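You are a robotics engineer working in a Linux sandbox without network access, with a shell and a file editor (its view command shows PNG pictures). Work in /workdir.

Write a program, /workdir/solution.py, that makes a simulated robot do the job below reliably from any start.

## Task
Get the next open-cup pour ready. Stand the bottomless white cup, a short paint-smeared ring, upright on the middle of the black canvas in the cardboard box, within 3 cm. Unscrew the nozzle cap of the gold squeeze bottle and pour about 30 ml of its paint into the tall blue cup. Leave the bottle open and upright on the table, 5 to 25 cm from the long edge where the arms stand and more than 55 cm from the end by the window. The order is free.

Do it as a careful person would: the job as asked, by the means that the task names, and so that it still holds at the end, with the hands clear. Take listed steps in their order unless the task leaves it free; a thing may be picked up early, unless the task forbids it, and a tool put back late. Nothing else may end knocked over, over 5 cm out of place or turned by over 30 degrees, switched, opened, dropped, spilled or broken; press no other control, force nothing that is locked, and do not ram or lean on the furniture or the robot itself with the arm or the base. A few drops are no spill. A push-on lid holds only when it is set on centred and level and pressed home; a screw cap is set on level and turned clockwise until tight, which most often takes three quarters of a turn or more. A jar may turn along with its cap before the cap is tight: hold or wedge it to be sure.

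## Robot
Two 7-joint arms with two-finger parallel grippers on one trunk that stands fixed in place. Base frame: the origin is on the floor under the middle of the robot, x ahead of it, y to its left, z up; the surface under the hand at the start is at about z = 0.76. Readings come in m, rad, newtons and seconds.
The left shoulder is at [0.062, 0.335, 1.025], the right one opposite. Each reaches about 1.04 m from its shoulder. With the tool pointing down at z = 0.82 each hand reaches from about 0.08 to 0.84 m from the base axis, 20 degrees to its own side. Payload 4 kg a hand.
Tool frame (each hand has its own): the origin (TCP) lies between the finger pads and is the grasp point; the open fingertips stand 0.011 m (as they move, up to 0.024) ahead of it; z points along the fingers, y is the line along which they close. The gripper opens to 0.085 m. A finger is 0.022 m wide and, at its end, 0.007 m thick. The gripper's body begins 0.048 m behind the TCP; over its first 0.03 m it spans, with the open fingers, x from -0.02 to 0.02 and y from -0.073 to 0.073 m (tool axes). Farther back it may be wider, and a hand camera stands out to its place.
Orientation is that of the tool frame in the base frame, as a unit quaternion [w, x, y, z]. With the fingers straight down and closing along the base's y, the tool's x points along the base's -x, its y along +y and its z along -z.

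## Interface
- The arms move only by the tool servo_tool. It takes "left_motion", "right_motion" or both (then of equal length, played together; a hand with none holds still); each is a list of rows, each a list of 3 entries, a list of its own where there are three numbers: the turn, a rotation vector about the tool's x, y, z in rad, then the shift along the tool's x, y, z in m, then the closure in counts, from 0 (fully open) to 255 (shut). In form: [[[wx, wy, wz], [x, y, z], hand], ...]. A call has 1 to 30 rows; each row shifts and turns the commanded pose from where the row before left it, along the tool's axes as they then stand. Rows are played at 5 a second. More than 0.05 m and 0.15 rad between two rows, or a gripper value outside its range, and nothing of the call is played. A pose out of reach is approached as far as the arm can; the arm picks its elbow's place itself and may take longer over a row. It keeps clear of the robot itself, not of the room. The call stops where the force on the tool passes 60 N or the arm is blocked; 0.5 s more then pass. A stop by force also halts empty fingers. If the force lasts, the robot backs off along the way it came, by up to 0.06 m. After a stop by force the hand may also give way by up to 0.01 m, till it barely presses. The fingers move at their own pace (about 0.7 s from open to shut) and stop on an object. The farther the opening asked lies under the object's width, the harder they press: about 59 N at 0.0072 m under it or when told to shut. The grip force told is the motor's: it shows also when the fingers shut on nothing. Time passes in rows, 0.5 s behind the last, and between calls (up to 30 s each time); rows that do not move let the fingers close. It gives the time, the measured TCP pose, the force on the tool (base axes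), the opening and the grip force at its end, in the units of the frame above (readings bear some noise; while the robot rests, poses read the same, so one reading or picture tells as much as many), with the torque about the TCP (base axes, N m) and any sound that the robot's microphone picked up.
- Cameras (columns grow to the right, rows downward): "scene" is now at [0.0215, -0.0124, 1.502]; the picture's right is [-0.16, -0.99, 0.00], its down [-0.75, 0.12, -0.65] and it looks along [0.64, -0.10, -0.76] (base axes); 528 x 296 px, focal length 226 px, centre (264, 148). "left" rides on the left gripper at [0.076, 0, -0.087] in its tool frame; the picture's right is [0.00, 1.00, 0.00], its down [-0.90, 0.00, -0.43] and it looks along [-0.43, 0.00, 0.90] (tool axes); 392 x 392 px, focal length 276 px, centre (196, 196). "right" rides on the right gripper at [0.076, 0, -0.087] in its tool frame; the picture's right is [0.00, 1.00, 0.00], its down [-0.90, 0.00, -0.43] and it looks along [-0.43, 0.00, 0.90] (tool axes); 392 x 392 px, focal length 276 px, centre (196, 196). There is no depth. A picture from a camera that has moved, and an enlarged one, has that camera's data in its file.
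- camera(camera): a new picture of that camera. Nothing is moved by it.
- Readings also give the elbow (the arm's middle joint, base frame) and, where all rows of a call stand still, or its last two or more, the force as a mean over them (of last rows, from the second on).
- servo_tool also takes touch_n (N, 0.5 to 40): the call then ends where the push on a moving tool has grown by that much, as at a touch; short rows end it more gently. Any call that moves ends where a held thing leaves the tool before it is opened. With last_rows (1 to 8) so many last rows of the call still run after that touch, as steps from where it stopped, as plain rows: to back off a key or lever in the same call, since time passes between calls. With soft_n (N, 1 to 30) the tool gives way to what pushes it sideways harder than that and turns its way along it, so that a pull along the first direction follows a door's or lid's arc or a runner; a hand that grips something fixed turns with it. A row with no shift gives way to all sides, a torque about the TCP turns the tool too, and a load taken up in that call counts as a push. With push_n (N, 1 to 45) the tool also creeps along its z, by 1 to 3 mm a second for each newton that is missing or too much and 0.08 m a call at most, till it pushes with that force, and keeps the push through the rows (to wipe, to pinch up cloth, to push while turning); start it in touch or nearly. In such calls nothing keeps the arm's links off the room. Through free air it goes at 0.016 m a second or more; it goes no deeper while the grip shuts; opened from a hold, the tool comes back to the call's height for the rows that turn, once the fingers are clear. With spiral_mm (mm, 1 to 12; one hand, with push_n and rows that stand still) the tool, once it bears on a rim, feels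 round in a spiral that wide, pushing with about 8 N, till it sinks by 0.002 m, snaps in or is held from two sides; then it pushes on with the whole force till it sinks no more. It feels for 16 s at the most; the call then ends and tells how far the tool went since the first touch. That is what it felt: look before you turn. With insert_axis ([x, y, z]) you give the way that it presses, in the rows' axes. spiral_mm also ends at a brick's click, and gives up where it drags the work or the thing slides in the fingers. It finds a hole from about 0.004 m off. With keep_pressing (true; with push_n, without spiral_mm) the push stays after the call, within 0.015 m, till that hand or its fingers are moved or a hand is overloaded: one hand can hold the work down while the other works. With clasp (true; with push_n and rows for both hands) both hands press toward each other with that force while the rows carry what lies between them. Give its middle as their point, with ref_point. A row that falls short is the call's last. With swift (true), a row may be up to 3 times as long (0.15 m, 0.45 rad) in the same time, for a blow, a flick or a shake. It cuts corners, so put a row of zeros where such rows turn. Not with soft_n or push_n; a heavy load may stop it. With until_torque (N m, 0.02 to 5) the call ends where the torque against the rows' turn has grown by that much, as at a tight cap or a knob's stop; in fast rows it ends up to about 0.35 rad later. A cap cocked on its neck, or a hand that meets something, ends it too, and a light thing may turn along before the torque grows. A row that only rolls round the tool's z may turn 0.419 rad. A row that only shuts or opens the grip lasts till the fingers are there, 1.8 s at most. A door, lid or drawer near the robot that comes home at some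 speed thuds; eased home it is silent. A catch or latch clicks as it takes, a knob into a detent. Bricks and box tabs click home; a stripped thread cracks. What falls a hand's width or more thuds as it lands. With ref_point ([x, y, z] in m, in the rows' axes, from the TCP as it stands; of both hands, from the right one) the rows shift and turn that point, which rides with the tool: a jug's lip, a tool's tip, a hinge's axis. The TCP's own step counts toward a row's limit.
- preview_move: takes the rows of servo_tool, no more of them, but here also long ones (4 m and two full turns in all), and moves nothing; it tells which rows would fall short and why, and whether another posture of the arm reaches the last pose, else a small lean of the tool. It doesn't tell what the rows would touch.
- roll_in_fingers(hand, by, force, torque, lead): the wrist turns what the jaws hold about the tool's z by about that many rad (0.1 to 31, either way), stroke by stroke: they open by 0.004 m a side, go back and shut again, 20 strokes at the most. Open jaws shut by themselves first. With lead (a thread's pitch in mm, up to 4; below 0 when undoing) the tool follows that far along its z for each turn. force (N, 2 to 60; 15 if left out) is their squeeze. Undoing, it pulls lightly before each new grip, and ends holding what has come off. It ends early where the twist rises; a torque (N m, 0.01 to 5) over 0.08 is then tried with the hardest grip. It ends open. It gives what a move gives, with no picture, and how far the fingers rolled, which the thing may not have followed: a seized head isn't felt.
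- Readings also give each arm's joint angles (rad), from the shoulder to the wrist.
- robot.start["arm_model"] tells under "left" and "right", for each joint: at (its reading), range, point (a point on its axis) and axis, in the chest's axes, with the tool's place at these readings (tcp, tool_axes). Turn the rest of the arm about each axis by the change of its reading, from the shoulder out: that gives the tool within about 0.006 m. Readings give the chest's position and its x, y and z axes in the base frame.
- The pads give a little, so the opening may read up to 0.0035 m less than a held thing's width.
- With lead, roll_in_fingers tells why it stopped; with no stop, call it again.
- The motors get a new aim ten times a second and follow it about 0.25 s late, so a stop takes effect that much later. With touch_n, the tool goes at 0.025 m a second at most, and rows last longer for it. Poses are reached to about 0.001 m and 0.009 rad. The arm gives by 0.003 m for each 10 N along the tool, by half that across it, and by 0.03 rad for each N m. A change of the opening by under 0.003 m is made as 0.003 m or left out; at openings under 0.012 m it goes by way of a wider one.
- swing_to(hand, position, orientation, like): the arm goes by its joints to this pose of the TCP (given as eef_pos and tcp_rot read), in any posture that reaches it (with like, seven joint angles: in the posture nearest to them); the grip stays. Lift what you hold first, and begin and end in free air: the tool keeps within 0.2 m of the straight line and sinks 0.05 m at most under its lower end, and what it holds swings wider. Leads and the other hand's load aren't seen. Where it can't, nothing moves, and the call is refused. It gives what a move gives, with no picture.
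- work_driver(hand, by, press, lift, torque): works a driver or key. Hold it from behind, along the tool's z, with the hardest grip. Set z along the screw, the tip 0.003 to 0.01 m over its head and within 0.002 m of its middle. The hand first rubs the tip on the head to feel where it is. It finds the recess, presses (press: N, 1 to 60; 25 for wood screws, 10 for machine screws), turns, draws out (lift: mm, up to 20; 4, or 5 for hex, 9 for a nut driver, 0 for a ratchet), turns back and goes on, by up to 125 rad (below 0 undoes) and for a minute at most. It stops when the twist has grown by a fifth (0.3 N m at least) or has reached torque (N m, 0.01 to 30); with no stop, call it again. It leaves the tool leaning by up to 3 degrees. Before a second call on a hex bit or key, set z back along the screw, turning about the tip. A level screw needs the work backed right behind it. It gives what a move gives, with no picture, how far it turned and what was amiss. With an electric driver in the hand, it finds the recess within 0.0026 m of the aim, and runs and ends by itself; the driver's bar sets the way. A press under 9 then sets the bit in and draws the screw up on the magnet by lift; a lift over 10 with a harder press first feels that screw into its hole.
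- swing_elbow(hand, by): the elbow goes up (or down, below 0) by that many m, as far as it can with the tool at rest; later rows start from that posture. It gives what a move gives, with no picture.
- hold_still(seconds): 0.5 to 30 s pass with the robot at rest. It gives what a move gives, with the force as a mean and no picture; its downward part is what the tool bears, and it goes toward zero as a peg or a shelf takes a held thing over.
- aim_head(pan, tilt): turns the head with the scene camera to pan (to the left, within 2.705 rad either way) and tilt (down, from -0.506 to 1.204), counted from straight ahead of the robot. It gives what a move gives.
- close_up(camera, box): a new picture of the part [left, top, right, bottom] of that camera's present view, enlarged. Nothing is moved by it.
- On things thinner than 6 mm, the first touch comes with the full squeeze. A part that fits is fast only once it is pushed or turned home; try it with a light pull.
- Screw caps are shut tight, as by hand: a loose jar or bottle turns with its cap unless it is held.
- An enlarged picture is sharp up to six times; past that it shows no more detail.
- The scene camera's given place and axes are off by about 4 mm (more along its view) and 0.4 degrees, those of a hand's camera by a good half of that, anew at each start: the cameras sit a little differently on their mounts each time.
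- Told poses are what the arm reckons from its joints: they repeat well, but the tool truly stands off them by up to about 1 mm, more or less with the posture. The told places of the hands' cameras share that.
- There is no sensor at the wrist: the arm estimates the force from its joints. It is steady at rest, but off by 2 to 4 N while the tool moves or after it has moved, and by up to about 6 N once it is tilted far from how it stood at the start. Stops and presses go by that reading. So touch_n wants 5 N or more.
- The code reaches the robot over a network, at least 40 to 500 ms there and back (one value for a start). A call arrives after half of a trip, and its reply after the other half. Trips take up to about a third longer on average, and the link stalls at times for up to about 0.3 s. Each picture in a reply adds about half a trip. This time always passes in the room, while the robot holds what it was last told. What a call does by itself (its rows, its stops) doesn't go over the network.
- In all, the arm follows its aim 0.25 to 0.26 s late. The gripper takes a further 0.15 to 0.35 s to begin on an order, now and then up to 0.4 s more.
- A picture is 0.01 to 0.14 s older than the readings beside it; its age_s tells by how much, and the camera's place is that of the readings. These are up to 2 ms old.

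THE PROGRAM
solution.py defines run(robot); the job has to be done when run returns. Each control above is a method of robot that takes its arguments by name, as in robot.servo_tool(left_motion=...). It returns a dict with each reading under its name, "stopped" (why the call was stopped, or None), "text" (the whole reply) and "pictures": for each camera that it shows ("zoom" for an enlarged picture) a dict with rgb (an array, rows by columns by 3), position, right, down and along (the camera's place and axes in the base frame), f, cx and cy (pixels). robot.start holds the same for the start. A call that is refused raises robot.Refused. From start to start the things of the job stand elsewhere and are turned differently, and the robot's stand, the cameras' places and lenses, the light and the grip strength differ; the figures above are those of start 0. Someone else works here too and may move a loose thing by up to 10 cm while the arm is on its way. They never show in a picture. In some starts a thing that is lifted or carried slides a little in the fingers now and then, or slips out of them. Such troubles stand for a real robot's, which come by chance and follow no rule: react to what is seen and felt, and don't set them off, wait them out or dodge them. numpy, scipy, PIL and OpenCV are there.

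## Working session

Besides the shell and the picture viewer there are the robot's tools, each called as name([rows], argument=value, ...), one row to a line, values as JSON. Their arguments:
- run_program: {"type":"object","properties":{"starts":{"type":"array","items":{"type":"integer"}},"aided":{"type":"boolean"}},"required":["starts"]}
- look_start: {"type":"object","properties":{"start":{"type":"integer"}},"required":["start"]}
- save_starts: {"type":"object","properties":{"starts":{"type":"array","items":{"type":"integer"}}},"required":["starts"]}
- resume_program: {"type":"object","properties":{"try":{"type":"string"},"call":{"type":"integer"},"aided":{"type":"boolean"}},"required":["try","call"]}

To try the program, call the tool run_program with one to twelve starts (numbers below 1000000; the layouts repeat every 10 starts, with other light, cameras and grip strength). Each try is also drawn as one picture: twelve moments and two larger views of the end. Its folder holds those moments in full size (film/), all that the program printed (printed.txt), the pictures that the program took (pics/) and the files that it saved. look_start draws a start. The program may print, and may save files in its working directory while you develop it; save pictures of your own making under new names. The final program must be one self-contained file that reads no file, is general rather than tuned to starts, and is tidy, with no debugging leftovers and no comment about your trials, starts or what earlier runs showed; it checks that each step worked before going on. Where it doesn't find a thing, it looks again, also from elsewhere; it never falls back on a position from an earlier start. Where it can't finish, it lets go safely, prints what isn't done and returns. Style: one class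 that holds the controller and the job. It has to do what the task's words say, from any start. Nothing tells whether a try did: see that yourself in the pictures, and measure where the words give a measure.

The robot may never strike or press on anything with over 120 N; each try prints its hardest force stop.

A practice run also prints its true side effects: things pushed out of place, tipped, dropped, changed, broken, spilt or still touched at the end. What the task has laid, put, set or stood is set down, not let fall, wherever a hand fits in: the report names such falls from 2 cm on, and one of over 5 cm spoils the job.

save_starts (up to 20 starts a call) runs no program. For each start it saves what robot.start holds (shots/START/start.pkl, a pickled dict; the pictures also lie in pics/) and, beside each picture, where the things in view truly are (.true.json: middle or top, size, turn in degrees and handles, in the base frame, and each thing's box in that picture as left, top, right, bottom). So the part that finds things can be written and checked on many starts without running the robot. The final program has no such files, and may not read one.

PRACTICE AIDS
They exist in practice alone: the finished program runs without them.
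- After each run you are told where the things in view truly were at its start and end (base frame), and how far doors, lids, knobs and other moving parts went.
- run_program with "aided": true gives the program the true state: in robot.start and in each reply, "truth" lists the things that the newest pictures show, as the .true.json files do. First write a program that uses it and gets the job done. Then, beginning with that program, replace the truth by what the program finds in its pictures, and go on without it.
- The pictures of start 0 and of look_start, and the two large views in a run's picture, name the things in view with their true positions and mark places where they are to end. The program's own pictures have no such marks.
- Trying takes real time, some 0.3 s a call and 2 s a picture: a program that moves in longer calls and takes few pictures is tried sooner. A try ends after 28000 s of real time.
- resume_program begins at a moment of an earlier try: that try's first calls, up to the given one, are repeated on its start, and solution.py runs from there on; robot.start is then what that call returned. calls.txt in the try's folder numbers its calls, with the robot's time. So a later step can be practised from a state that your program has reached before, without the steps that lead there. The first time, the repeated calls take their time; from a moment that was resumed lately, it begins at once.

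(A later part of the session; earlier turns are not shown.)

```bash
cd /workdir/dev; wc -l main.py wrap.py; cat main.py
```

```text
  727 main.py
   63 wrap.py
  790 total
"""Prepares an open-cup pour: ring on the canvas, 30 ml of gold paint in the blue cup."""
import math

import cv2
import numpy as np
from scipy.ndimage import gaussian_filter1d, map_coordinates, maximum_filter
from scipy.optimize import least_squares
from scipy.spatial.transform import Rotation

UP = np.array([0.0, 0.0, 1.0])

# The things, in m. A profile lists (height, radius) from the foot up.
TABLE = 0.76
CANVAS_TOP, CANVAS_SIDE, CANVAS_DEPTH = 0.849, 0.305, 0.044
BOX_TOP = 1.0
RING = ((0.0, 0.0329), (0.039, 0.0288))
CUP = ((0.0, 0.0305), (0.11, 0.0446))
CUP_INSIDE = ((0.001, 0.0295), (0.11, 0.0435))
BOTTLE = ((0.002, 0.0255), (0.114, 0.026), (0.135, 0.017))
NECK = ((0.145, 0.0158), (0.158, 0.0158))
BULK = {"ring": (0.034, 0.04), "cup": (0.045, 0.11), "bottle": (0.027, 0.192), "cap": (0.019, 0.047)}
CAP_WIDTH, CAP_FOOT, MOUTH_RADIUS = 0.037, 0.145, 0.0145

# Height of the TCP over a thing's foot when it is gripped.
RING_GRIP, BOTTLE_GRIP, CAP_GRIP = 0.025, 0.075, 0.0235
DOSE_ML = 30.0

# The robot.
SIDE = {"left": 1, "right": -1}
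SHOULDER = {"left": np.array([0.06, 0.332, 1.025]), "right": np.array([0.06, -0.332, 1.025])}
UPPER_ARM, FOREARM, HAND = 0.421, 0.314, 0.309
JOINT_LIMITS = np.array([3.05, 2.2, 3.05, 2.53, 3.05, 2.04, 3.05])
CAMERA = np.array([0.076, 0.0, -0.087])
OPEN = 0.0852
POSTS = (((0.0, 0.0), 0.06, 1.6), ((0.06, 0.33), 0.055, 1.08), ((0.06, -0.33), 0.055, 1.08))


class PourSetup:
    """The controller and the job. A pose is (position, axes); a failed step raises RuntimeError."""

    def __init__(self, robot):
        self.robot = robot
        self.state = robot.start
        self.closure = {"left": 0, "right": 0}
        self.held = {"left": None, "right": None}
        self.parked = {"left": False, "right": False}
        self.places = {}
        self.edge = self.edge_slope = self.edge_span = self.wall = self.canvas = None
        self.cap_off = False
        self.poured = 0.0

    # ---------------------------------------------------------------- moving

    def call(self, control, **arguments):
        try:
            reply = getattr(self.robot, control)(**arguments)
        except self.robot.Refused as refusal:
            raise RuntimeError(f"{control} was refused: {refusal}") from refusal
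        if reply.get("left_eef_pos") is not None:
            self.state = reply
        return reply

    def pose(self, hand):
        w, x, y, z = self.state[hand + "_tcp_rot"]
        return np.array(self.state[hand + "_eef_pos"]), Rotation.from_quat([x, y, z, w]).as_matrix()

    @staticmethod
    def axes(heading, pitch=0.0, roll=0.0):
        """Tool axes for fingers that point along a heading and pitch down, camera on top (degrees)."""
        level = np.array([[0, 0, 1], [0, -1, 0], [1, 0, 0]])
        return (Rotation.from_euler("ZY", [heading, pitch], degrees=True).as_matrix() @ level
                @ Rotation.from_euler("z", roll, degrees=True).as_matrix())

    @staticmethod
    def between(start, end, step, turn):
        """Evenly spaced poses that lead from one pose to another."""
        twist = Rotation.from_matrix(start[1].T @ end[1]).as_rotvec()
        count = max(1, math.ceil(np.linalg.norm(end[0] - start[0]) / step), math.ceil(np.linalg.norm(twist) / turn))
        return [(start[0] + (end[0] - start[0]) * k / count,
                 start[1] @ Rotation.from_rotvec(twist * k / count).as_matrix()) for k in range(1, count + 1)]

    def play(self, hand, poses, step=0.035, turn=0.12, **options):
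        """Moves through the poses; returns why the move was stopped, or None."""
        rows, now = [], self.pose(hand)
        for goal in poses:
            for position, axes in self.between(now, goal, step, turn):
                twist = Rotation.from_matrix(now[1].T @ axes).as_rotvec()
                rows.append([twist.tolist(), (now[1].T @ (position - now[0])).tolist(), self.closure[hand]])
                now = position, axes
        self.parked[hand] = False
        for first in range(0, len(rows), 30):
            stopped = self.call("servo_tool", **{hand + "_motion": rows[first:first + 30]}, **options)["stopped"]
            if stopped:
                return stopped
        return None

    def move(self, hand, *poses, step=0.035, turn=0.12):
        """Moves through the poses and checks that the hand has arrived with what it holds."""
        stopped = self.play(hand, poses, step, turn)
        self.check_hold(hand)
        if self.miss(hand, poses[-1]) > 0.005 and not stopped:
            self.raise_elbow(hand, 0.0)
            stopped = self.play(hand, poses[-1:], step, turn)
        if self.miss(hand, poses[-1]) > 0.008:
            raise RuntimeError(f"the {hand} hand did not get where it should ({stopped or 'it fell short'})")

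    def miss(self, hand, goal):
        position, axes = self.pose(hand)
        return max(np.linalg.norm(position - goal[0]), 0.15 * Rotation.from_matrix(axes.T @ goal[1]).magnitude())

    def raised(self, hand, height):
        position, axes = self.pose(hand)
        return np.r_[position[:2], max(height, position[2])], axes

    def swing(self, hand, goal):
        """Goes to a pose by the joints, into the posture with the elbow up."""
        joints = self.posture(hand, goal)[0]
        x, y, z, w = Rotation.from_matrix(goal[1]).as_quat().tolist()
        self.parked[hand] = False
        stopped = self.call("swing_to", hand=hand, position=goal[0].tolist(), orientation=[w, x, y, z],
                            like=np.clip(joints, -JOINT_LIMITS, JOINT_LIMITS).tolist())["stopped"]
        self.check_hold(hand)
        if self.miss(hand, goal) > 0.01:
            raise RuntimeError(f"the {hand} arm did not finish its swing ({stopped})")

    def raise_elbow(self, hand, slack=0.03):
        sag = self.posture(hand, self.pose(hand))[1][2] - self.state[hand + "_elbow"][2]
        if sag > slack + 0.005:
            self.call("swing_elbow", hand=hand, by=float(sag))

    def grip(self, hand, opening):
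        """Drives the fingers to an opening and returns the one that they reach."""
        self.closure[hand] = int(np.clip(round((OPEN - opening) / OPEN * 255), 0, 255))
        self.call("servo_tool", **{hand + "_motion": [[[0, 0, 0], [0, 0, 0], self.closure[hand]]]})
        return self.state[hand + "_opening"]

    def take(self, hand, thing, width, squeeze):
        """Shuts the fingers on a thing and checks that they have stopped on it."""
        opening = self.grip(hand, width - squeeze)
        if abs(opening - width) > 0.006 or self.state[hand + "_grip_force"] < 5:
            self.grip(hand, OPEN)
            raise RuntimeError(f"the fingers missed the {thing}")
        self.held[hand] = thing, opening
        self.places.pop(thing, None)

    def check_hold(self, hand):
        if self.held[hand]:
            thing, opening = self.held[hand]
            if self.state[hand + "_opening"] < opening - 0.005 or self.state[hand + "_grip_force"] < 3:
                self.held[hand] = None
                raise RuntimeError(f"the {thing} slipped out of the fingers")

    def set_down(self, hand, goal, margin=0.015):
        """Lowers what the hand holds toward the pose until it is felt to stand."""
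        position, axes = goal
        self.move(hand, (position + margin * UP, axes), step=0.02)
        for _ in range(3):
            before = self.state[hand + "_force"][2]
            touched = self.play(hand, [(position - 0.006 * UP, axes)], step=0.003, touch_n=6)
            self.check_hold(hand)
            height = self.pose(hand)[0][2] - position[2]
            if height < 0.003 or (touched and self.state[hand + "_force"][2] > before + 4):
                return height
        raise RuntimeError(f"the {self.held[hand][0]} did not come to stand")

    def release(self, hand, opening=OPEN):
        thing, self.held[hand] = self.held[hand][0], None
        self.places[thing] = self.pose(hand)[0][:2]
        self.grip(hand, opening)

    def park(self, hand):
        """Lifts an empty hand and takes it to its own side, out of the head camera's way."""
        if self.parked[hand]:
            return
        position, axes = self.pose(hand)
        high = np.r_[position[:2], max(1.12, position[2])]
        wrist = high - HAND * axes[:, 2] - SHOULDER[hand]
        spare = math.sqrt(0.69 ** 2 - wrist[2] ** 2) / np.linalg.norm(wrist[:2])
        high[:2] -= wrist[:2] * max(0.0, 1 - spare)
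        self.move(hand, (high, axes))
        if hand == "left":
            self.swing(hand, (np.array([0.38, 0.46, 1.15]), self.axes(-70, 35)))
        else:
            self.swing(hand, (np.array([0.42, -0.48, 1.15]), self.axes(70)))
        if self.closure[hand]:
            self.grip(hand, OPEN)
        self.parked[hand] = True

    # -------------------------------------------------------------- planning

    @staticmethod
    def posture(hand, pose):
        """Joint angles and elbow for a pose with the elbow up, and how far the wrist is from the shoulder."""
        position, axes = pose
        arm = position - HAND * axes[:, 2] - SHOULDER[hand]
        reach = np.linalg.norm(arm)
        span = np.clip(reach, 0.15, UPPER_ARM + FOREARM - 1e-4)
        swivel = math.atan2(arm[1], arm[0])
        bend = math.acos((span ** 2 - UPPER_ARM ** 2 - FOREARM ** 2) / (2 * UPPER_ARM * FOREARM))
        lift = math.acos(arm[2] / reach) - math.atan2(FOREARM * math.sin(bend), UPPER_ARM + FOREARM * math.cos(bend))
        wrist = Rotation.from_euler("ZY", [swivel, lift + bend]).as_matrix().T @ axes @ np.diag([-1, -1, 1])
        flex = math.acos(np.clip(wrist[2, 2], -1, 1))
        rolls = np.array([math.atan2(wrist[1, 2], wrist[0, 2]), math.atan2(wrist[2, 1], -wrist[2, 0])])
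        if hand == "right" or (axes[2, 2] > -0.95 and abs(rolls[1]) > math.pi / 2):
            flex, rolls = -flex, rolls - np.copysign(math.pi, rolls)
        joints = np.array([-SIDE[hand] * swivel, lift, 0, bend, SIDE[hand] * rolls[0], flex, SIDE[hand] * rolls[1]])
        elbow = SHOULDER[hand] + Rotation.from_euler("ZY", [swivel, lift]).apply(UPPER_ARM * UP)
        return joints, elbow, reach

    def body(self, hand, pose, load=None):
        """Spheres (x, y, z, radius) that cover the hand, the forearm and a bottle in the fingers."""
        half = {"bottle": 0.026, "cap": 0.03}.get(load, OPEN / 2)
        parts = [(0, 0, -0.085, 0.04), (0, 0, -0.13, 0.04), (0, 0, -0.19, 0.046), (0, 0, -0.25, 0.047),
                 (*CAMERA, 0.022)]
        for sign in (1, -1):
            parts += [(0, sign * (half + 0.004), 0.006, 0.013), (0, sign * (half + 0.011), -0.022, 0.014),
                      (0, sign * (half + 0.014), -0.055, 0.02), (0.065, sign * 0.025, -0.155, 0.028)]
        if load == "bottle":
            parts += [(-0.058, 0, 0, 0.03), (-0.02, 0, 0, 0.027), (0.03, 0, 0, 0.027), (0.07, 0, 0, 0.02)]
        parts = np.array(parts, float)
        parts[:, :3] = pose[0] + parts[:, :3] @ pose[1].T
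        forearm = np.linspace(pose[0] - HAND * pose[1][:, 2], self.posture(hand, pose)[1], 5)
        return np.vstack([parts, np.column_stack([forearm, np.full(5, 0.05)])])

    def depth(self, points):
        """Distance from the table's front edge."""
        points = np.asarray(points)
        return (points[..., 0] - self.edge - self.edge_slope * points[..., 1]) / math.hypot(1, self.edge_slope)

    def on_table(self, depth, y):
        return np.stack(np.broadcast_arrays(self.edge + self.edge_slope * y + depth, y), -1)

    def room(self, hand, poses, load=None, skip=(), other=None):
        """The least margin, in m, that the poses leave to obstacles and to the arm's limits."""
        margin = 1.0
        for pose in poses:
            joints, _, reach = self.posture(hand, pose)
            margin = min(margin, 0.15 * (JOINT_LIMITS - np.abs(joints)).min() - 0.01, 1.5 * (0.728 - reach))
            if margin < 0:
                return margin
        spheres = np.vstack([self.body(hand, pose, load) for pose in poses])
        centres, radii = spheres[:, :3], spheres[:, 3]
        posts = [(xy, BULK[name][0], TABLE + BULK[name][1]) for name, xy in self.places.items() if name not in skip]
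        gaps = [(np.linalg.norm(centres[:, :2] - xy, axis=1) - radius, top) for xy, radius, top in [*posts, *POSTS]]
        for aside, top in gaps + [(self.wall - self.depth(centres), BOX_TOP)]:
            margin = min(margin, (np.hypot(aside.clip(0), (centres[:, 2] - top).clip(0)) - radii).min())
        if other is not None:
            apart = np.linalg.norm(centres[:, None] - other[:, :3], axis=2) - radii[:, None] - other[:, 3]
            margin = min(margin, apart.min())
        return margin

    @staticmethod
    def choose(options, what, enough=0.04):
        """The best of (margin, cost, choice): margin counts up to a comfortable one, less its cost."""
        options = [option for option in options if option[0] > 0.003]
        if not options:
            raise RuntimeError(f"there is no room to {what}")
        return max(options, key=lambda option: min(option[0], enough) - option[1])[2]

    # ---------------------------------------------------------------- seeing

    def look(self, camera):
        return self.call("camera", camera=camera)["pictures"][camera]

    def zoom(self, camera, view, points):
        """An enlarged picture of the part of a camera's view that holds the points."""
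        size = np.array(view["rgb"].shape[1::-1])
        pixels = self.project(view, points)
        low, high = pixels.min(0), pixels.max(0)
        extent = size * np.clip(((high - low) / size).max(), 1 / 6, 1)
        corner = np.clip((low + high - extent) / 2, 0, size - extent)
        return self.call("close_up", camera=camera, box=[int(v) for v in (*corner, *(corner + extent))])["pictures"]["zoom"]

    @staticmethod
    def project(picture, points):
        rays = np.asarray(points) - picture["position"]
        scale = picture["f"] / np.maximum(rays @ picture["along"], 0.01)
        return np.stack([picture["cx"] + scale * (rays @ picture["right"]),
                         picture["cy"] + scale * (rays @ picture["down"])], -1)

    @staticmethod
    def sample(image, pixels):
        return map_coordinates(image, [pixels[..., 1] - 0.5, pixels[..., 0] - 0.5], order=1, cval=np.nan)

    @staticmethod
    def blueness(picture):
        rgb = cv2.GaussianBlur(picture["rgb"].astype(np.float32), (0, 0), 0.7)
        return (rgb[..., 2] - rgb[..., 0]) / (rgb[..., 2] + rgb[..., 0] + 30)

    @staticmethod
    def brightness(picture, channel):
        return np.log(cv2.GaussianBlur(picture["rgb"][..., channel].astype(np.float32), (0, 0), 0.7) + 20)

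    @staticmethod
    def lifted(xy, z):
        xy = np.asarray(xy, float)
        return np.concatenate([xy, np.full(xy.shape[:-1] + (1,), z)], -1)

    def circle(self, xy, z, radius, count=48):
        angles = np.linspace(0, 2 * np.pi, count, endpoint=False)
        return self.lifted(np.asarray(xy)[:2] + radius * np.column_stack([np.cos(angles), np.sin(angles)]), z)
< truncated lines 306-439 >
...  return xy
        raise RuntimeError(f"the {thing} was not found")

    def aim_head(self, pan, tilt=0.92):
        if np.abs(np.array(self.state["head pan, tilt"]) - [pan, tilt]).max() > 0.03:
            self.call("aim_head", pan=pan, tilt=tilt)

    def glance(self, *things):
        """Updates the places of things that the head camera sees; returns how far any has moved."""
        view, moved = self.look("scene"), 0.0
        for thing in things:
            xy = self.spot(view, thing, self.near(self.places[thing]) if thing in self.places else self.strip())
            if xy is not None:
                moved = max(moved, np.linalg.norm(xy - self.places.get(thing, xy)))
                self.places[thing] = xy
        return moved

    def find_canvas(self, picture, grid):
        return None

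    def track(self, hand, thing, foot=TABLE):
        """Finds a thing again with a hand's camera; fails if it is gone or has been moved."""
        xy = self.spot(self.look(hand), thing, self.near(self.places[thing], 0.04), foot)
        if xy is None or np.linalg.norm(xy - self.places[thing]) > 0.03:
            raise RuntimeError(f"the {thing} is no longer where it was")
        self.places[thing] = xy
        return xy

    # -------------------------------------------------------------- the ring

    def over_canvas(self, pitch, back, height):
        """The left hand's pose this far short of the canvas's middle, pointing away from its shoulder."""
        away = self.canvas[:2] - SHOULDER["left"][:2]
        away /= np.linalg.norm(away)
        return self.lifted(self.canvas[:2] - back * away, height), self.axes(math.degrees(math.atan2(away[1], away[0])), pitch)

    def ring_pitch(self):
        """The steepest pitch of the hand at which the arm still reaches the canvas's middle."""
        for pitch in range(42, 25, -1):
            if self.posture("left", self.over_canvas(pitch, -0.005, CANVAS_TOP + RING_GRIP + 0.02))[2] < 0.722:
                return pitch
        raise RuntimeError("the canvas is out of reach")

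    def pick_ring(self, pitch):
        def poses(xy, heading):
            axes = self.axes(heading, pitch)
            grasp = self.lifted(xy, TABLE + RING_GRIP)
            far, close = grasp - 0.13 * axes[:, 2], grasp - 0.075 * axes[:, 2]
            return [(position, axes) for position in (self.lifted(far[:2], 1.1), far + 0.1 * UP, far, close, grasp,
                                                      grasp + 0.08 * UP, grasp + 0.16 * UP, self.lifted(xy, 1.12))]

        self.glance("cup", "bottle")
        xy = self.survey("ring")
        heading = self.choose([(self.room("left", poses(xy, heading), skip=["ring"]), abs(heading + 50) * 5e-5, heading)
                               for heading in range(-170, 180, 10)], "take the ring")
        self.swing("left", poses(xy, heading)[0])
        self.move("left", poses(xy, heading)[2])
        self.move("left", poses(self.track("left", "ring"), heading)[3])
        path = poses(self.track("left", "ring"), heading)
        self.move("left", path[3])
        if self.play("left", [path[4]], step=0.01, touch_n=10):
            self.move("left", path[3])
            raise RuntimeError("the hand met something on its way to the ring")
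        self.take("left", "ring", 0.063, 0.004)
        self.move("left", path[5], step=0.02)
        self.look("left")
        self.move("left", path[7])

    def place_ring(self):
        self.park("right")
        self.park("left")
        view = self.look("scene")
        self.canvas = self.find_canvas(self.zoom("scene", view, self.circle(self.on_table(self.wall + 0.33, 0.0), CANVAS_TOP, 0.36)), None)
        pitch = self.ring_pitch()
        self.pick_ring(pitch)
        self.swing("left", self.over_canvas(pitch, 0.3, 1.12))
        self.find_canvas(self.look("left"), None)
        self.move("left", self.over_canvas(pitch, 0.2, 1.06), self.over_canvas(pitch, 0.1, 0.99))
        self.find_canvas(self.look("left"), None)
        self.raise_elbow("left", 0.01)
        self.move("left", self.over_canvas(pitch, 0.02, 0.92))
        self.set_down("left", self.over_canvas(pitch, 0, CANVAS_TOP + RING_GRIP))
        self.release("left")
        self.move("left", self.over_canvas(pitch, 0.05, 0.92), step=0.015)
        self.move("left", self.over_canvas(pitch, 0.12, 1.0))
        self.look("left")
        self.move("left", self.over_canvas(pitch, 0.2, 1.06), self.over_canvas(pitch, 0.3, 1.12))
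        self.look("left")
        self.places.pop("ring")

    # ------------------------------------------------------------ the bottle

    def beside(self, xy, heading, back=0.0, lift=0.0):
        """The right hand's pose for a bottle that stands at xy, or this far back and up from it."""
        axes = self.axes(heading)
        return self.lifted(xy, TABLE + BOTTLE_GRIP + lift) - back * axes[:, 2], axes

    def grip_bottle(self):
        self.park("left")
        self.park("right")
        self.glance("cup")
        xy = self.survey("bottle")

        def poses(heading):
            return [self.beside(xy, heading, back, lift) for back, lift in ((0.15, 0.25), (0.15, 0.1), (0.15, 0), (0.08, 0), (0, 0))]

        heading = self.choose([(self.room("right", poses(heading), skip=["bottle"]), abs(heading - 90) * 1e-4, heading)
                               for heading in range(0, 170, 10)], "take the bottle")
        self.move("right", poses(heading)[0])
        self.raise_elbow("right")
        self.move("right", self.beside(xy, heading, 0.15, 0.03))
        for back in (0.11, 0.07):
            self.move("right", self.beside(self.track("right", "bottle"), heading, back), step=0.02)
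        xy = self.track("right", "bottle")
        self.move("right", self.beside(xy, heading, 0.06), self.beside(xy, heading), step=0.012)
        self.take("right", "bottle", 0.0515, 0.009)
        self.look("right")

    def heading(self, hand):
        pointing = self.pose(hand)[1][:, 2]
        return math.degrees(math.atan2(pointing[1], pointing[0]))

    def stand_bottle(self, xy, heading):
        """Carries the bottle to a place, low where the way is free, and stands it there without letting go."""
        start, start_heading = self.pose("right")[0][:2], self.heading("right")

        def way(lift):
            return self.between(self.beside(start, start_heading, 0, lift), self.beside(xy, heading, 0, lift), 0.05, 0.3)

        lift = 0.02 if self.room("right", way(0.02), "bottle") > 0.02 else 0.135
        self.move("right", self.beside(start, start_heading, 0, lift), step=0.02)
        self.move("right", *way(lift), step=0.025)
        self.raise_elbow("right")
        self.set_down("right", self.beside(xy, heading))

    def over_cap(self, xy, heading, height):
        """The left hand's pose over a place, fingers down and closing along the heading."""
        options = [(self.lifted(xy, height), self.axes(heading + side, 90)) for side in (90, -90)]
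        return min(options, key=lambda pose: abs(self.posture("left", pose)[0][6]))

    def bring_bottle_into_reach(self):
        """Moves the bottle, if need be, to where the left hand gets over its cap."""
        here, heading = self.pose("right")[0][:2], self.heading("right")
        self.glance("cup")
        places = [here] + [self.on_table(depth, y) for depth in np.arange(0.06, 0.23, 0.04) for y in np.arange(-0.32, 0.25, 0.04)]
        options = []
        for xy in places:
            reach = self.posture("left", self.over_cap(xy, 90, TABLE + 0.22))[2]
            if reach < 0.712:
                for turned in ([heading] if xy is here else range(30, 140, 15)):
                    margin = self.room("right", [self.beside(xy, turned, 0, lift) for lift in (0, 0.135)], "bottle")
                    cost = 0.03 * np.linalg.norm(xy - here) + abs(turned - heading) * 3e-5 + 0.01 * (xy is not here)
                    options.append((margin, cost, (xy, turned)))
        xy, turned = self.choose(options, "open the bottle", 0.06)
        if xy is not here:
            self.stand_bottle(xy, turned)

    def unscrew(self):
        xy, heading = self.pose("right")[0][:2], self.heading("right")
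        hover = self.over_cap(xy, heading, TABLE + 0.22)
        self.swing("left", (np.array([0.36, 0.15, 1.08]), hover[1]))
        self.move("left", hover)
        self.look("left")
        self.look("right")
        self.grip("left", 0.06)
        grasp = self.over_cap(xy, heading, TABLE + CAP_FOOT + CAP_GRIP)
        if self.play("left", [grasp], step=0.01, touch_n=10):
            raise RuntimeError("the fingers met the cap from above")
        self.grip("left", CAP_WIDTH - 0.003)
        for _ in range(3):
            reply = self.call("roll_in_fingers", hand="left", by=-12, force=30, torque=1.5, lead=-3)
            self.closure["left"] = 255 if reply["left_opening"] < CAP_WIDTH + 0.002 else 120
            if "come off" in reply["text"]:
                break
        else:
            raise RuntimeError("the cap did not come off")
        self.held["left"] = "cap", self.state["left_opening"]
        self.move("left", self.raised("left", TABLE + 0.215), step=0.01)
        self.look("right")
        self.cap_off = True

    def put_cap_down(self):
        position, axes = self.pose("left")
        self.glance("cup")
        right = self.body("right", self.pose("right"), "bottle")
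        options = []
        for depth in np.arange(0.06, 0.25, 0.04):
            for y in np.arange(-0.2, self.edge_span[1] - 0.08, 0.04):
                xy = self.on_table(depth, y)
                poses = [(self.lifted(xy, TABLE + height), axes) for height in (CAP_GRIP, 0.1, 0.215)]
                options.append((self.room("left", poses, "cap", other=right), 0.03 * np.linalg.norm(xy - position[:2]), poses))
        down, _, over = self.choose(options, "put the cap down", 0.06)
        self.move("left", over)
        self.set_down("left", down)
        self.release("left", 0.06)
        self.move("left", over)

    # -------------------------------------------------------------- the pour

    def tilted(self, heading, sign, tilt):
        """The right hand's pose with the bottle tilted over the cup; at no tilt it waits beside it."""
        axes = self.axes(heading, 0, sign * tilt)
        forward = sign * self.axes(heading)[:, 1]
        tilts = (0, 25, 50, 60, 70, 80, 90)
        short = np.interp(tilt, tilts, (0.105, 0.05, 0.004, 0.004, 0.004, 0.004, 0.004))
        height = np.interp(tilt, tilts, (0.185, 0.145, 0.095, 0.08, 0.06, 0.042, 0.03))
        lip = self.lifted(self.places["cup"], TABLE + CUP[1][0] + height) - short * forward
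        return lip - axes @ (self.mouth + [0, sign * MOUTH_RADIUS, 0]), axes

    def watching(self, bearing, lift=0.0):
        """The left hand's pose with its camera looking down into the cup from a bearing."""
        axes = self.axes(bearing + 180, 55)
        outward = self.axes(bearing)[:, 2]
        return self.lifted(self.places["cup"], TABLE + 0.39 + lift) + 0.115 * outward - axes @ CAMERA, axes

    def plan_pour(self):
        options = []
        for heading in range(30, 155, 10):
            for sign in (1, -1):
                poses = [self.tilted(heading, sign, tilt) for tilt in (0, 25, 50, 70, 90, 115)]
                margin = self.room("right", poses, "bottle", skip=["cup"])
                if margin > 0:
                    right = np.vstack([self.body("right", pose, "bottle") for pose in poses])
                    for bearing in (heading, heading - sign * 30, heading - sign * 60):
                        watch = self.room("left", [self.watching(bearing, lift) for lift in (0, 0.07)], skip=["cup"], other=right)
                        cost = abs(heading - 90) * 5e-5 + abs(bearing - heading) * 3e-5
                        options.append((min(margin, 2 * watch), cost, (heading, sign, bearing)))
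        return self.choose(options, "pour")

    def pour(self):
        self.mouth = np.array([NECK[1][0] - BOTTLE_GRIP, 0, 0])
        self.glance("cup")
        heading, sign, bearing = self.plan_pour()
        self.move("left", self.raised("left", 1.06))
        self.swing("left", self.watching(bearing, 0.07))
        self.move("left", self.watching(bearing))
        self.track("left", "cup")
        self.move("left", self.watching(bearing))
        view = self.look("left")
        self.zoom("left", view, self.solid(self.places["cup"], ((0, 0.035), (0.11, 0.052))))
        waiting = self.tilted(heading, sign, 0)
        self.move("right", self.raised("right", waiting[0][2]), waiting, step=0.025)
        self.raise_elbow("right")
        self.track("left", "cup")
        self.look("right")
        self.move("right", *(self.tilted(heading, sign, tilt) for tilt in (25, 50, 60, 70)))
        self.zoom("left", view, self.solid(self.places["cup"], ((0, 0.035), (0.11, 0.052))))
        self.look("right")
        self.look("scene")
        self.move("right", *(self.tilted(heading, sign, tilt) for tilt in (60, 50, 25, 0)))
        self.park("left")

    def leave_bottle(self):
        self.glance("cup")
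        here, heading = self.pose("right")[0][:2], self.heading("right")
        options = []
        for depth in (0.11, 0.15, 0.19):
            for y in np.arange(max(self.edge_span[0] + 0.6, -0.5), self.edge_span[1] - 0.1, 0.04):
                xy = self.on_table(depth, y)
                for turned in range(30, 140, 15):
                    holding = self.room("right", [self.beside(xy, turned, 0, lift) for lift in (0, 0.135)], "bottle")
                    leaving = self.room("right", [self.beside(xy, turned, back, lift) for back, lift in ((0, 0), (0.08, 0), (0.08, 0.25))])
                    cost = 0.03 * np.linalg.norm(xy - here) + abs(turned - heading) * 3e-5 + 0.1 * abs(depth - 0.15)
                    options.append((min(holding, leaving), cost, (xy, turned)))
        xy, turned = self.choose(options, "leave the bottle")
        self.stand_bottle(xy, turned)
        self.release("right")
        self.move("right", self.beside(xy, turned, 0.08), step=0.015)
        self.track("right", "bottle")
        self.park("right")

    # --------------------------------------------------------------- the job

    def run(self):
        self.park("right")
        self.park("left")
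        self.aim_head(0.0)
        self.find_table(self.look("scene"))
        for steps in ((self.place_ring,), (self.grip_bottle,)):
            for _ in range(3):
                try:
                    for step in steps:
                        step()
                    break
                except RuntimeError as trouble:
                    print("TROUBLE", trouble)
                    self.look("scene"), self.look("left"), self.look("right")
        for step in (self.bring_bottle_into_reach, self.unscrew, self.put_cap_down, self.pour, self.leave_bottle):
            step()


def run(robot):
    PourSetup(robot).run()
```

```bash
cd /workdir/dev; cat wrap.py; ls ../runs; ls ../runs/009_start21 | head -80
```

```text
import pickle, traceback, time
np.set_printoptions(precision=4, suppress=True, linewidth=220)
NAMES = {'ring': 'bottomless plastic cup', 'cup': 'blue rinsing cup', 'bottle': 'gold paint bottle', 'cap': 'gold paint bottle nozzle cap', 'canvas': 'wet black canvas'}


class Dev(PourSetup):
    n = 0
    truth = {}
    log = None

    def say(self, *a):
        if self.log is None: Dev.log = open('log.txt', 'w')
        print(*a, file=self.log, flush=True)

    def call(self, control, **k):
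        who = [f.name for f in traceback.extract_stack()[:-1] if f.name not in ('call', 'run', 'play', '<module>')][-3:]
        self.n += 1
        try:
            r = super().call(control, **k)
        except RuntimeError as e:
            self.say(self.n, who, 'REFUSED', e); raise
        for t in r.get('truth') or []:
            self.truth[t['name']] = t
        hand = k.get('hand') or ('left' if 'left_motion' in k else 'right' if 'right_motion' in k else None)
        head = f"{self.n} {self.state['clock']} {'>'.join(who)} {control}"
        if hand:
            s = self.state
            self.say(head, hand, s[hand + '_eef_pos'], 'q', np.round(s[hand + '_joint angles'], 2), 'el', s[hand + '_elbow'][2], 'F', s[hand + '_force'], 'op', s[hand + '_opening'], s[hand + '_grip_force'], (r['stopped'] or '')[:150], r['text'][-110:].replace('\n', '|') if control == 'roll_in_fingers' else '')
        else:
            self.say(head, k)
        for c, p in r.get('pictures', {}).items():
            p = dict(p); p['rgb'] = cv2.imencode('.png', p['rgb'][:, :, ::-1])[1]
            pickle.dump({'pic': p, 'who': who, 'cam': k.get('camera'), 'zoom': c == 'zoom', 's': {a: b for a, b in self.state.items() if a not in ('pictures', 'text')}, 'truth': dict(self.truth)}, open(f'p{self.n:03d}.pkl', 'wb'))
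        return r

    def true(self, thing):
        t = self.truth.get(NAMES[thing]); return None if t is None else np.array(t['centre'])

    def spot(self, picture, thing, grid, *a, **k):
        xy = super().spot(picture, thing, grid, *a, **k); t = self.true(thing)
        self.say('    spot', thing, xy, getattr(self, 'last_share', ''), 'err', None if xy is None or t is None else (xy - t[:2]) * 1000, 'true', t)
        return xy

    def choose(self, options, what, *a):
        c = super().choose(options, what, *a)
        self.say('    choose', what, [(round(o[0], 3), round(o[1], 3)) for o in options if o[2] is c][:1], c if what != 'put the cap down' else c[0][0], 'of', sum(o[0] > 0.003 for o in options))
        return c

    def find_table(self, p):
        r = super().find_table(p); self.say('    table', r, self.edge, self.edge_slope, self.edge_span, self.wall, self.truth.get('table front edge')); return r

    def find_canvas(self, p, g):
        return self.true('canvas')[:2]


def run(robot):
    d = Dev(robot)
    try:
        d.run()
    except Exception:
        d.say(traceback.format_exc()); print(traceback.format_exc()[-600:])
002_start0
003_start0
004_start0
005_start0
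006_start0
007_start0
008_start0
009_start21
009_start27
calls.txt
film
film.png
log.txt
p006.pkl
p007.pkl
p008.pkl
p009.pkl
p010.pkl
p012.pkl
p014.pkl
p015.pkl
p016.pkl
p017.pkl
p018.pkl
p019.pkl
p020.pkl
p021.pkl
p023.pkl
p025.pkl
p027.pkl
p028.pkl
p029.pkl
p030.pkl
p031.pkl
p032.pkl
p033.pkl
p034.pkl
p036.pkl
p038.pkl
p040.pkl
p041.pkl
p042.pkl
p043.pkl
p044.pkl
p045.pkl
p047.pkl
p048.pkl
p051.pkl
p053.pkl
p055.pkl
p058.pkl
p059.pkl
p066.pkl
p067.pkl
p073.pkl
p074.pkl
pics
printed.txt
solution.py
```

```bash
cd /workdir/dev; sed -n 300,442p main.py
```

```text
        angles = np.linspace(0, 2 * np.pi, count, endpoint=False)
        return self.lifted(np.asarray(xy)[:2] + radius * np.column_stack([np.cos(angles), np.sin(angles)]), z)

    def solid(self, xy, profile, foot=TABLE):
        return np.vstack([self.circle(xy, foot + height, radius) for height, radius in profile])

    def outline(self, picture, points):
        pixels = self.project(picture, points)
        return pixels[cv2.convexHull(pixels.astype(np.float32), returnPoints=False)[:, 0]]

    @staticmethod
    def outside(polygons, pixels):
        """How far pixels lie outside the overlap of convex polygons, and the outward normals there."""
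        corners = np.vstack(polygons)
        sides = np.vstack([np.roll(polygon, -1, 0) - polygon for polygon in polygons])
        normals = sides[:, ::-1] * [1, -1] / (np.linalg.norm(sides, axis=1, keepdims=True) + 1e-9)
        distances = pixels @ normals.T - (corners * normals).sum(1)
        return distances.max(1), normals[distances.argmax(1)]

    def border(self, polygons, count=80):
        """Points along the border of the overlap of convex polygons, with their outward normals."""
        points = []
        for polygon in polygons:
            loop = np.vstack([polygon, polygon[:1]])
            run = np.r_[0, np.cumsum(np.linalg.norm(np.diff(loop, axis=0), axis=1))]
            stations = (np.arange(count) + 0.5) * run[-1] / count
            points.append(np.column_stack([np.interp(stations, run, loop[:, k]) for k in (0, 1)]))
        points = np.vstack(points)
        distances, normals = self.outside(polygons, points)
        return points[distances < 0.05], normals[distances < 0.05]

    def fit(self, image, model, guess, reach, contrast, hidden=None):
        """Fits a model's outline to where the image falls off outward, searching `reach` pixels to each side.

        Returns the model's values and the share of the visible outline that lies on such an edge.
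        """
        values, share = np.array(guess, float), 0.0
        for span in np.maximum(3.0, reach / np.array([1, 2, 3])):
            points, normals = self.border(model(values))
            run = np.linspace(-span, span, 4 * int(span) + 1)
            profiles = self.sample(image, points[:, None] + run[:, None] * normals[:, None])
            seen = ~np.isnan(profiles).any(1)
            if hidden is not None:
                seen &= ~hidden(points)
            if seen.sum() < max(12, 0.35 * len(points)):
                return values, 0.0
            falls = -6.3 * gaussian_filter1d(profiles[seen], 2.5, axis=1, order=1, mode="nearest")
            edges = (points[seen] + run[falls.argmax(1), None] * normals[seen])[falls.max(1) > contrast]
            if len(edges) < 10:
                return values, 0.0
            result = least_squares(lambda v: self.outside(model(v), edges)[0], values, loss="cauchy",
                                   f_scale=max(0.7, span / 8), x_scale=0.001, max_nfev=15)
            values, share = result.x, np.sum(np.abs(result.fun) < max(1.0, reach / 8)) / seen.sum()
        return values, share

    def spot(self, picture, thing, grid, foot=TABLE):
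        """Where on the grid of places the ring, the cup or the bottle stands in the picture, or None."""
        def around(offsets):
            return self.sample(image, self.project(picture, self.lifted(grid, 0)[:, :, None] + offsets))

        def model(xy):
            if thing == "ring":  # the shaded floor that shows through both of its ends
                return [self.outline(picture, self.circle(xy, foot + height, radius)) for height, radius in RING]
            return [self.outline(picture, self.solid(xy, profile, foot))]

        if thing == "ring":
            image, contrast, needed = -self.brightness(picture, 2), 0.12, 0.65
            wall = np.min([around(self.circle((0, 0), foot + height, np.interp(height, *zip(*RING)), 12))
                           for height in (0.01, 0.025, 0.039)], 0)
            score = around(self.circle((0, 0), foot + 0.02, 0.007, 6)).mean(-1) - np.sort(wall)[..., -4:].mean(-1)
        else:
            profile, colour = (CUP, 0.15) if thing == "cup" else (BOTTLE, -0.5)
            image, contrast, needed = np.sign(colour) * self.blueness(picture), 0.06, 0.5
            surface = [(height, 0.92 * np.interp(height, *zip(*profile))) for height in (0.003, 0.04, 0.075, 0.11)]
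            score = np.nan_to_num(around(self.solid((0, 0), surface, foot)[::5]) / abs(colour), nan=0.4)
            score = score.clip(0, 1).mean(-1) - 0.3
        score = np.nan_to_num(score, nan=-1)
        peaks = np.argwhere((score == maximum_filter(score, 9)) & (score > 0.15))
        fits = [(None, needed)]
        for row, column in sorted(peaks, key=lambda peak: -score[tuple(peak)])[:4]:
            distance = np.linalg.norm(self.lifted(grid[row, column], foot + 0.03) - picture["position"])
            fits.append(self.fit(image, model, grid[row, column], 0.012 * picture["f"] / distance, contrast))
        self.last_share = [round(float(f[1]), 2) for f in fits[1:]]
        return max(fits, key=lambda found: found[1])[0]

    @staticmethod
    def near(xy, reach=0.13):
        steps = np.arange(-reach, reach + 0.001, 0.005)
        return np.asarray(xy)[:2] + np.stack(np.meshgrid(steps, steps), -1)

    def strip(self):
        """Places on the free strip of table in front of the box."""
        return self.on_table(np.arange(0.01, self.wall + 0.02, 0.005)[:, None],
                             np.arange(-0.75, self.edge_span[1] + 0.03, 0.005)[None])

    def find_table(self, picture):
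        """Finds the table's front edge, how far it runs, and the box's front wall."""
        bright, warm = self.brightness(picture, 1), -self.blueness(picture)
        xs, ys = np.arange(0.1, 0.5, 0.004)[:, None], np.arange(-1.4, 0.8, 0.01)

        def along(image, x):
            return self.sample(image, self.project(picture, self.lifted(np.stack(np.broadcast_arrays(x, ys), -1), TABLE)))

        best = (0, None)
        for slope in np.arange(-0.12, 0.121, 0.01):
            floor, rim, inner = (along(bright, xs + slope * ys + offset) for offset in (-0.016, 0.008, 0.13))
            steps = np.where(np.abs(inner - rim) < 0.2, np.nan_to_num(rim - floor).clip(0, 0.6), 0)
            row = steps.sum(1).argmax()
            if steps[row].sum() > best[0]:
                best = steps[row].sum(), (xs[row, 0], slope, steps[row] > 0.15)
        if best[1] is None or best[1][2].sum() < 50:
            return False
        edge, slope, seen = best[1]
        seen = max(np.split(ys[seen], np.flatnonzero(np.diff(ys[seen]) > 0.045) + 1), key=len)
        depths = np.arange(0.15, 0.6, 0.004)[:, None]
        table, card = (along(warm, edge + slope * ys + depths + offset) for offset in (-0.012, 0.012))
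        rises = np.nan_to_num(card - table).clip(0, 0.2)
        row = rises.sum(1).argmax()
        if len(seen) < 30 or (rises[row] > 0.08).sum() < 25:
            return False
        self.edge, self.edge_slope, self.edge_span = edge, slope, (seen.min(), seen.max())
        self.wall = depths[row, 0] - 0.025  # its top leans outward
        return True

    def survey(self, thing):
        """Finds a thing on the table with the head camera, or else with a hand's camera from above."""
        for pan in (0.0, 0.4, -0.4):
            self.aim_head(pan)
            view = self.look("scene")
            xy = self.spot(view, thing, self.strip())
            if xy is not None:
                closer = self.zoom("scene", view, self.solid(xy, ((0, 0.09), (BULK[thing][1], 0.09))))
                xy = self.spot(closer, thing, self.near(xy, 0.03))
            if xy is not None:
                self.places[thing] = xy
                return xy
        raise RuntimeError(f"the {thing} was not found")

    def aim_head(self, pan, tilt=0.92):
        if np.abs(np.array(self.state["head pan, tilt"]) - [pan, tilt]).max() > 0.03:
            self.call("aim_head", pan=pan, tilt=tilt)

    def glance(self, *things):
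```

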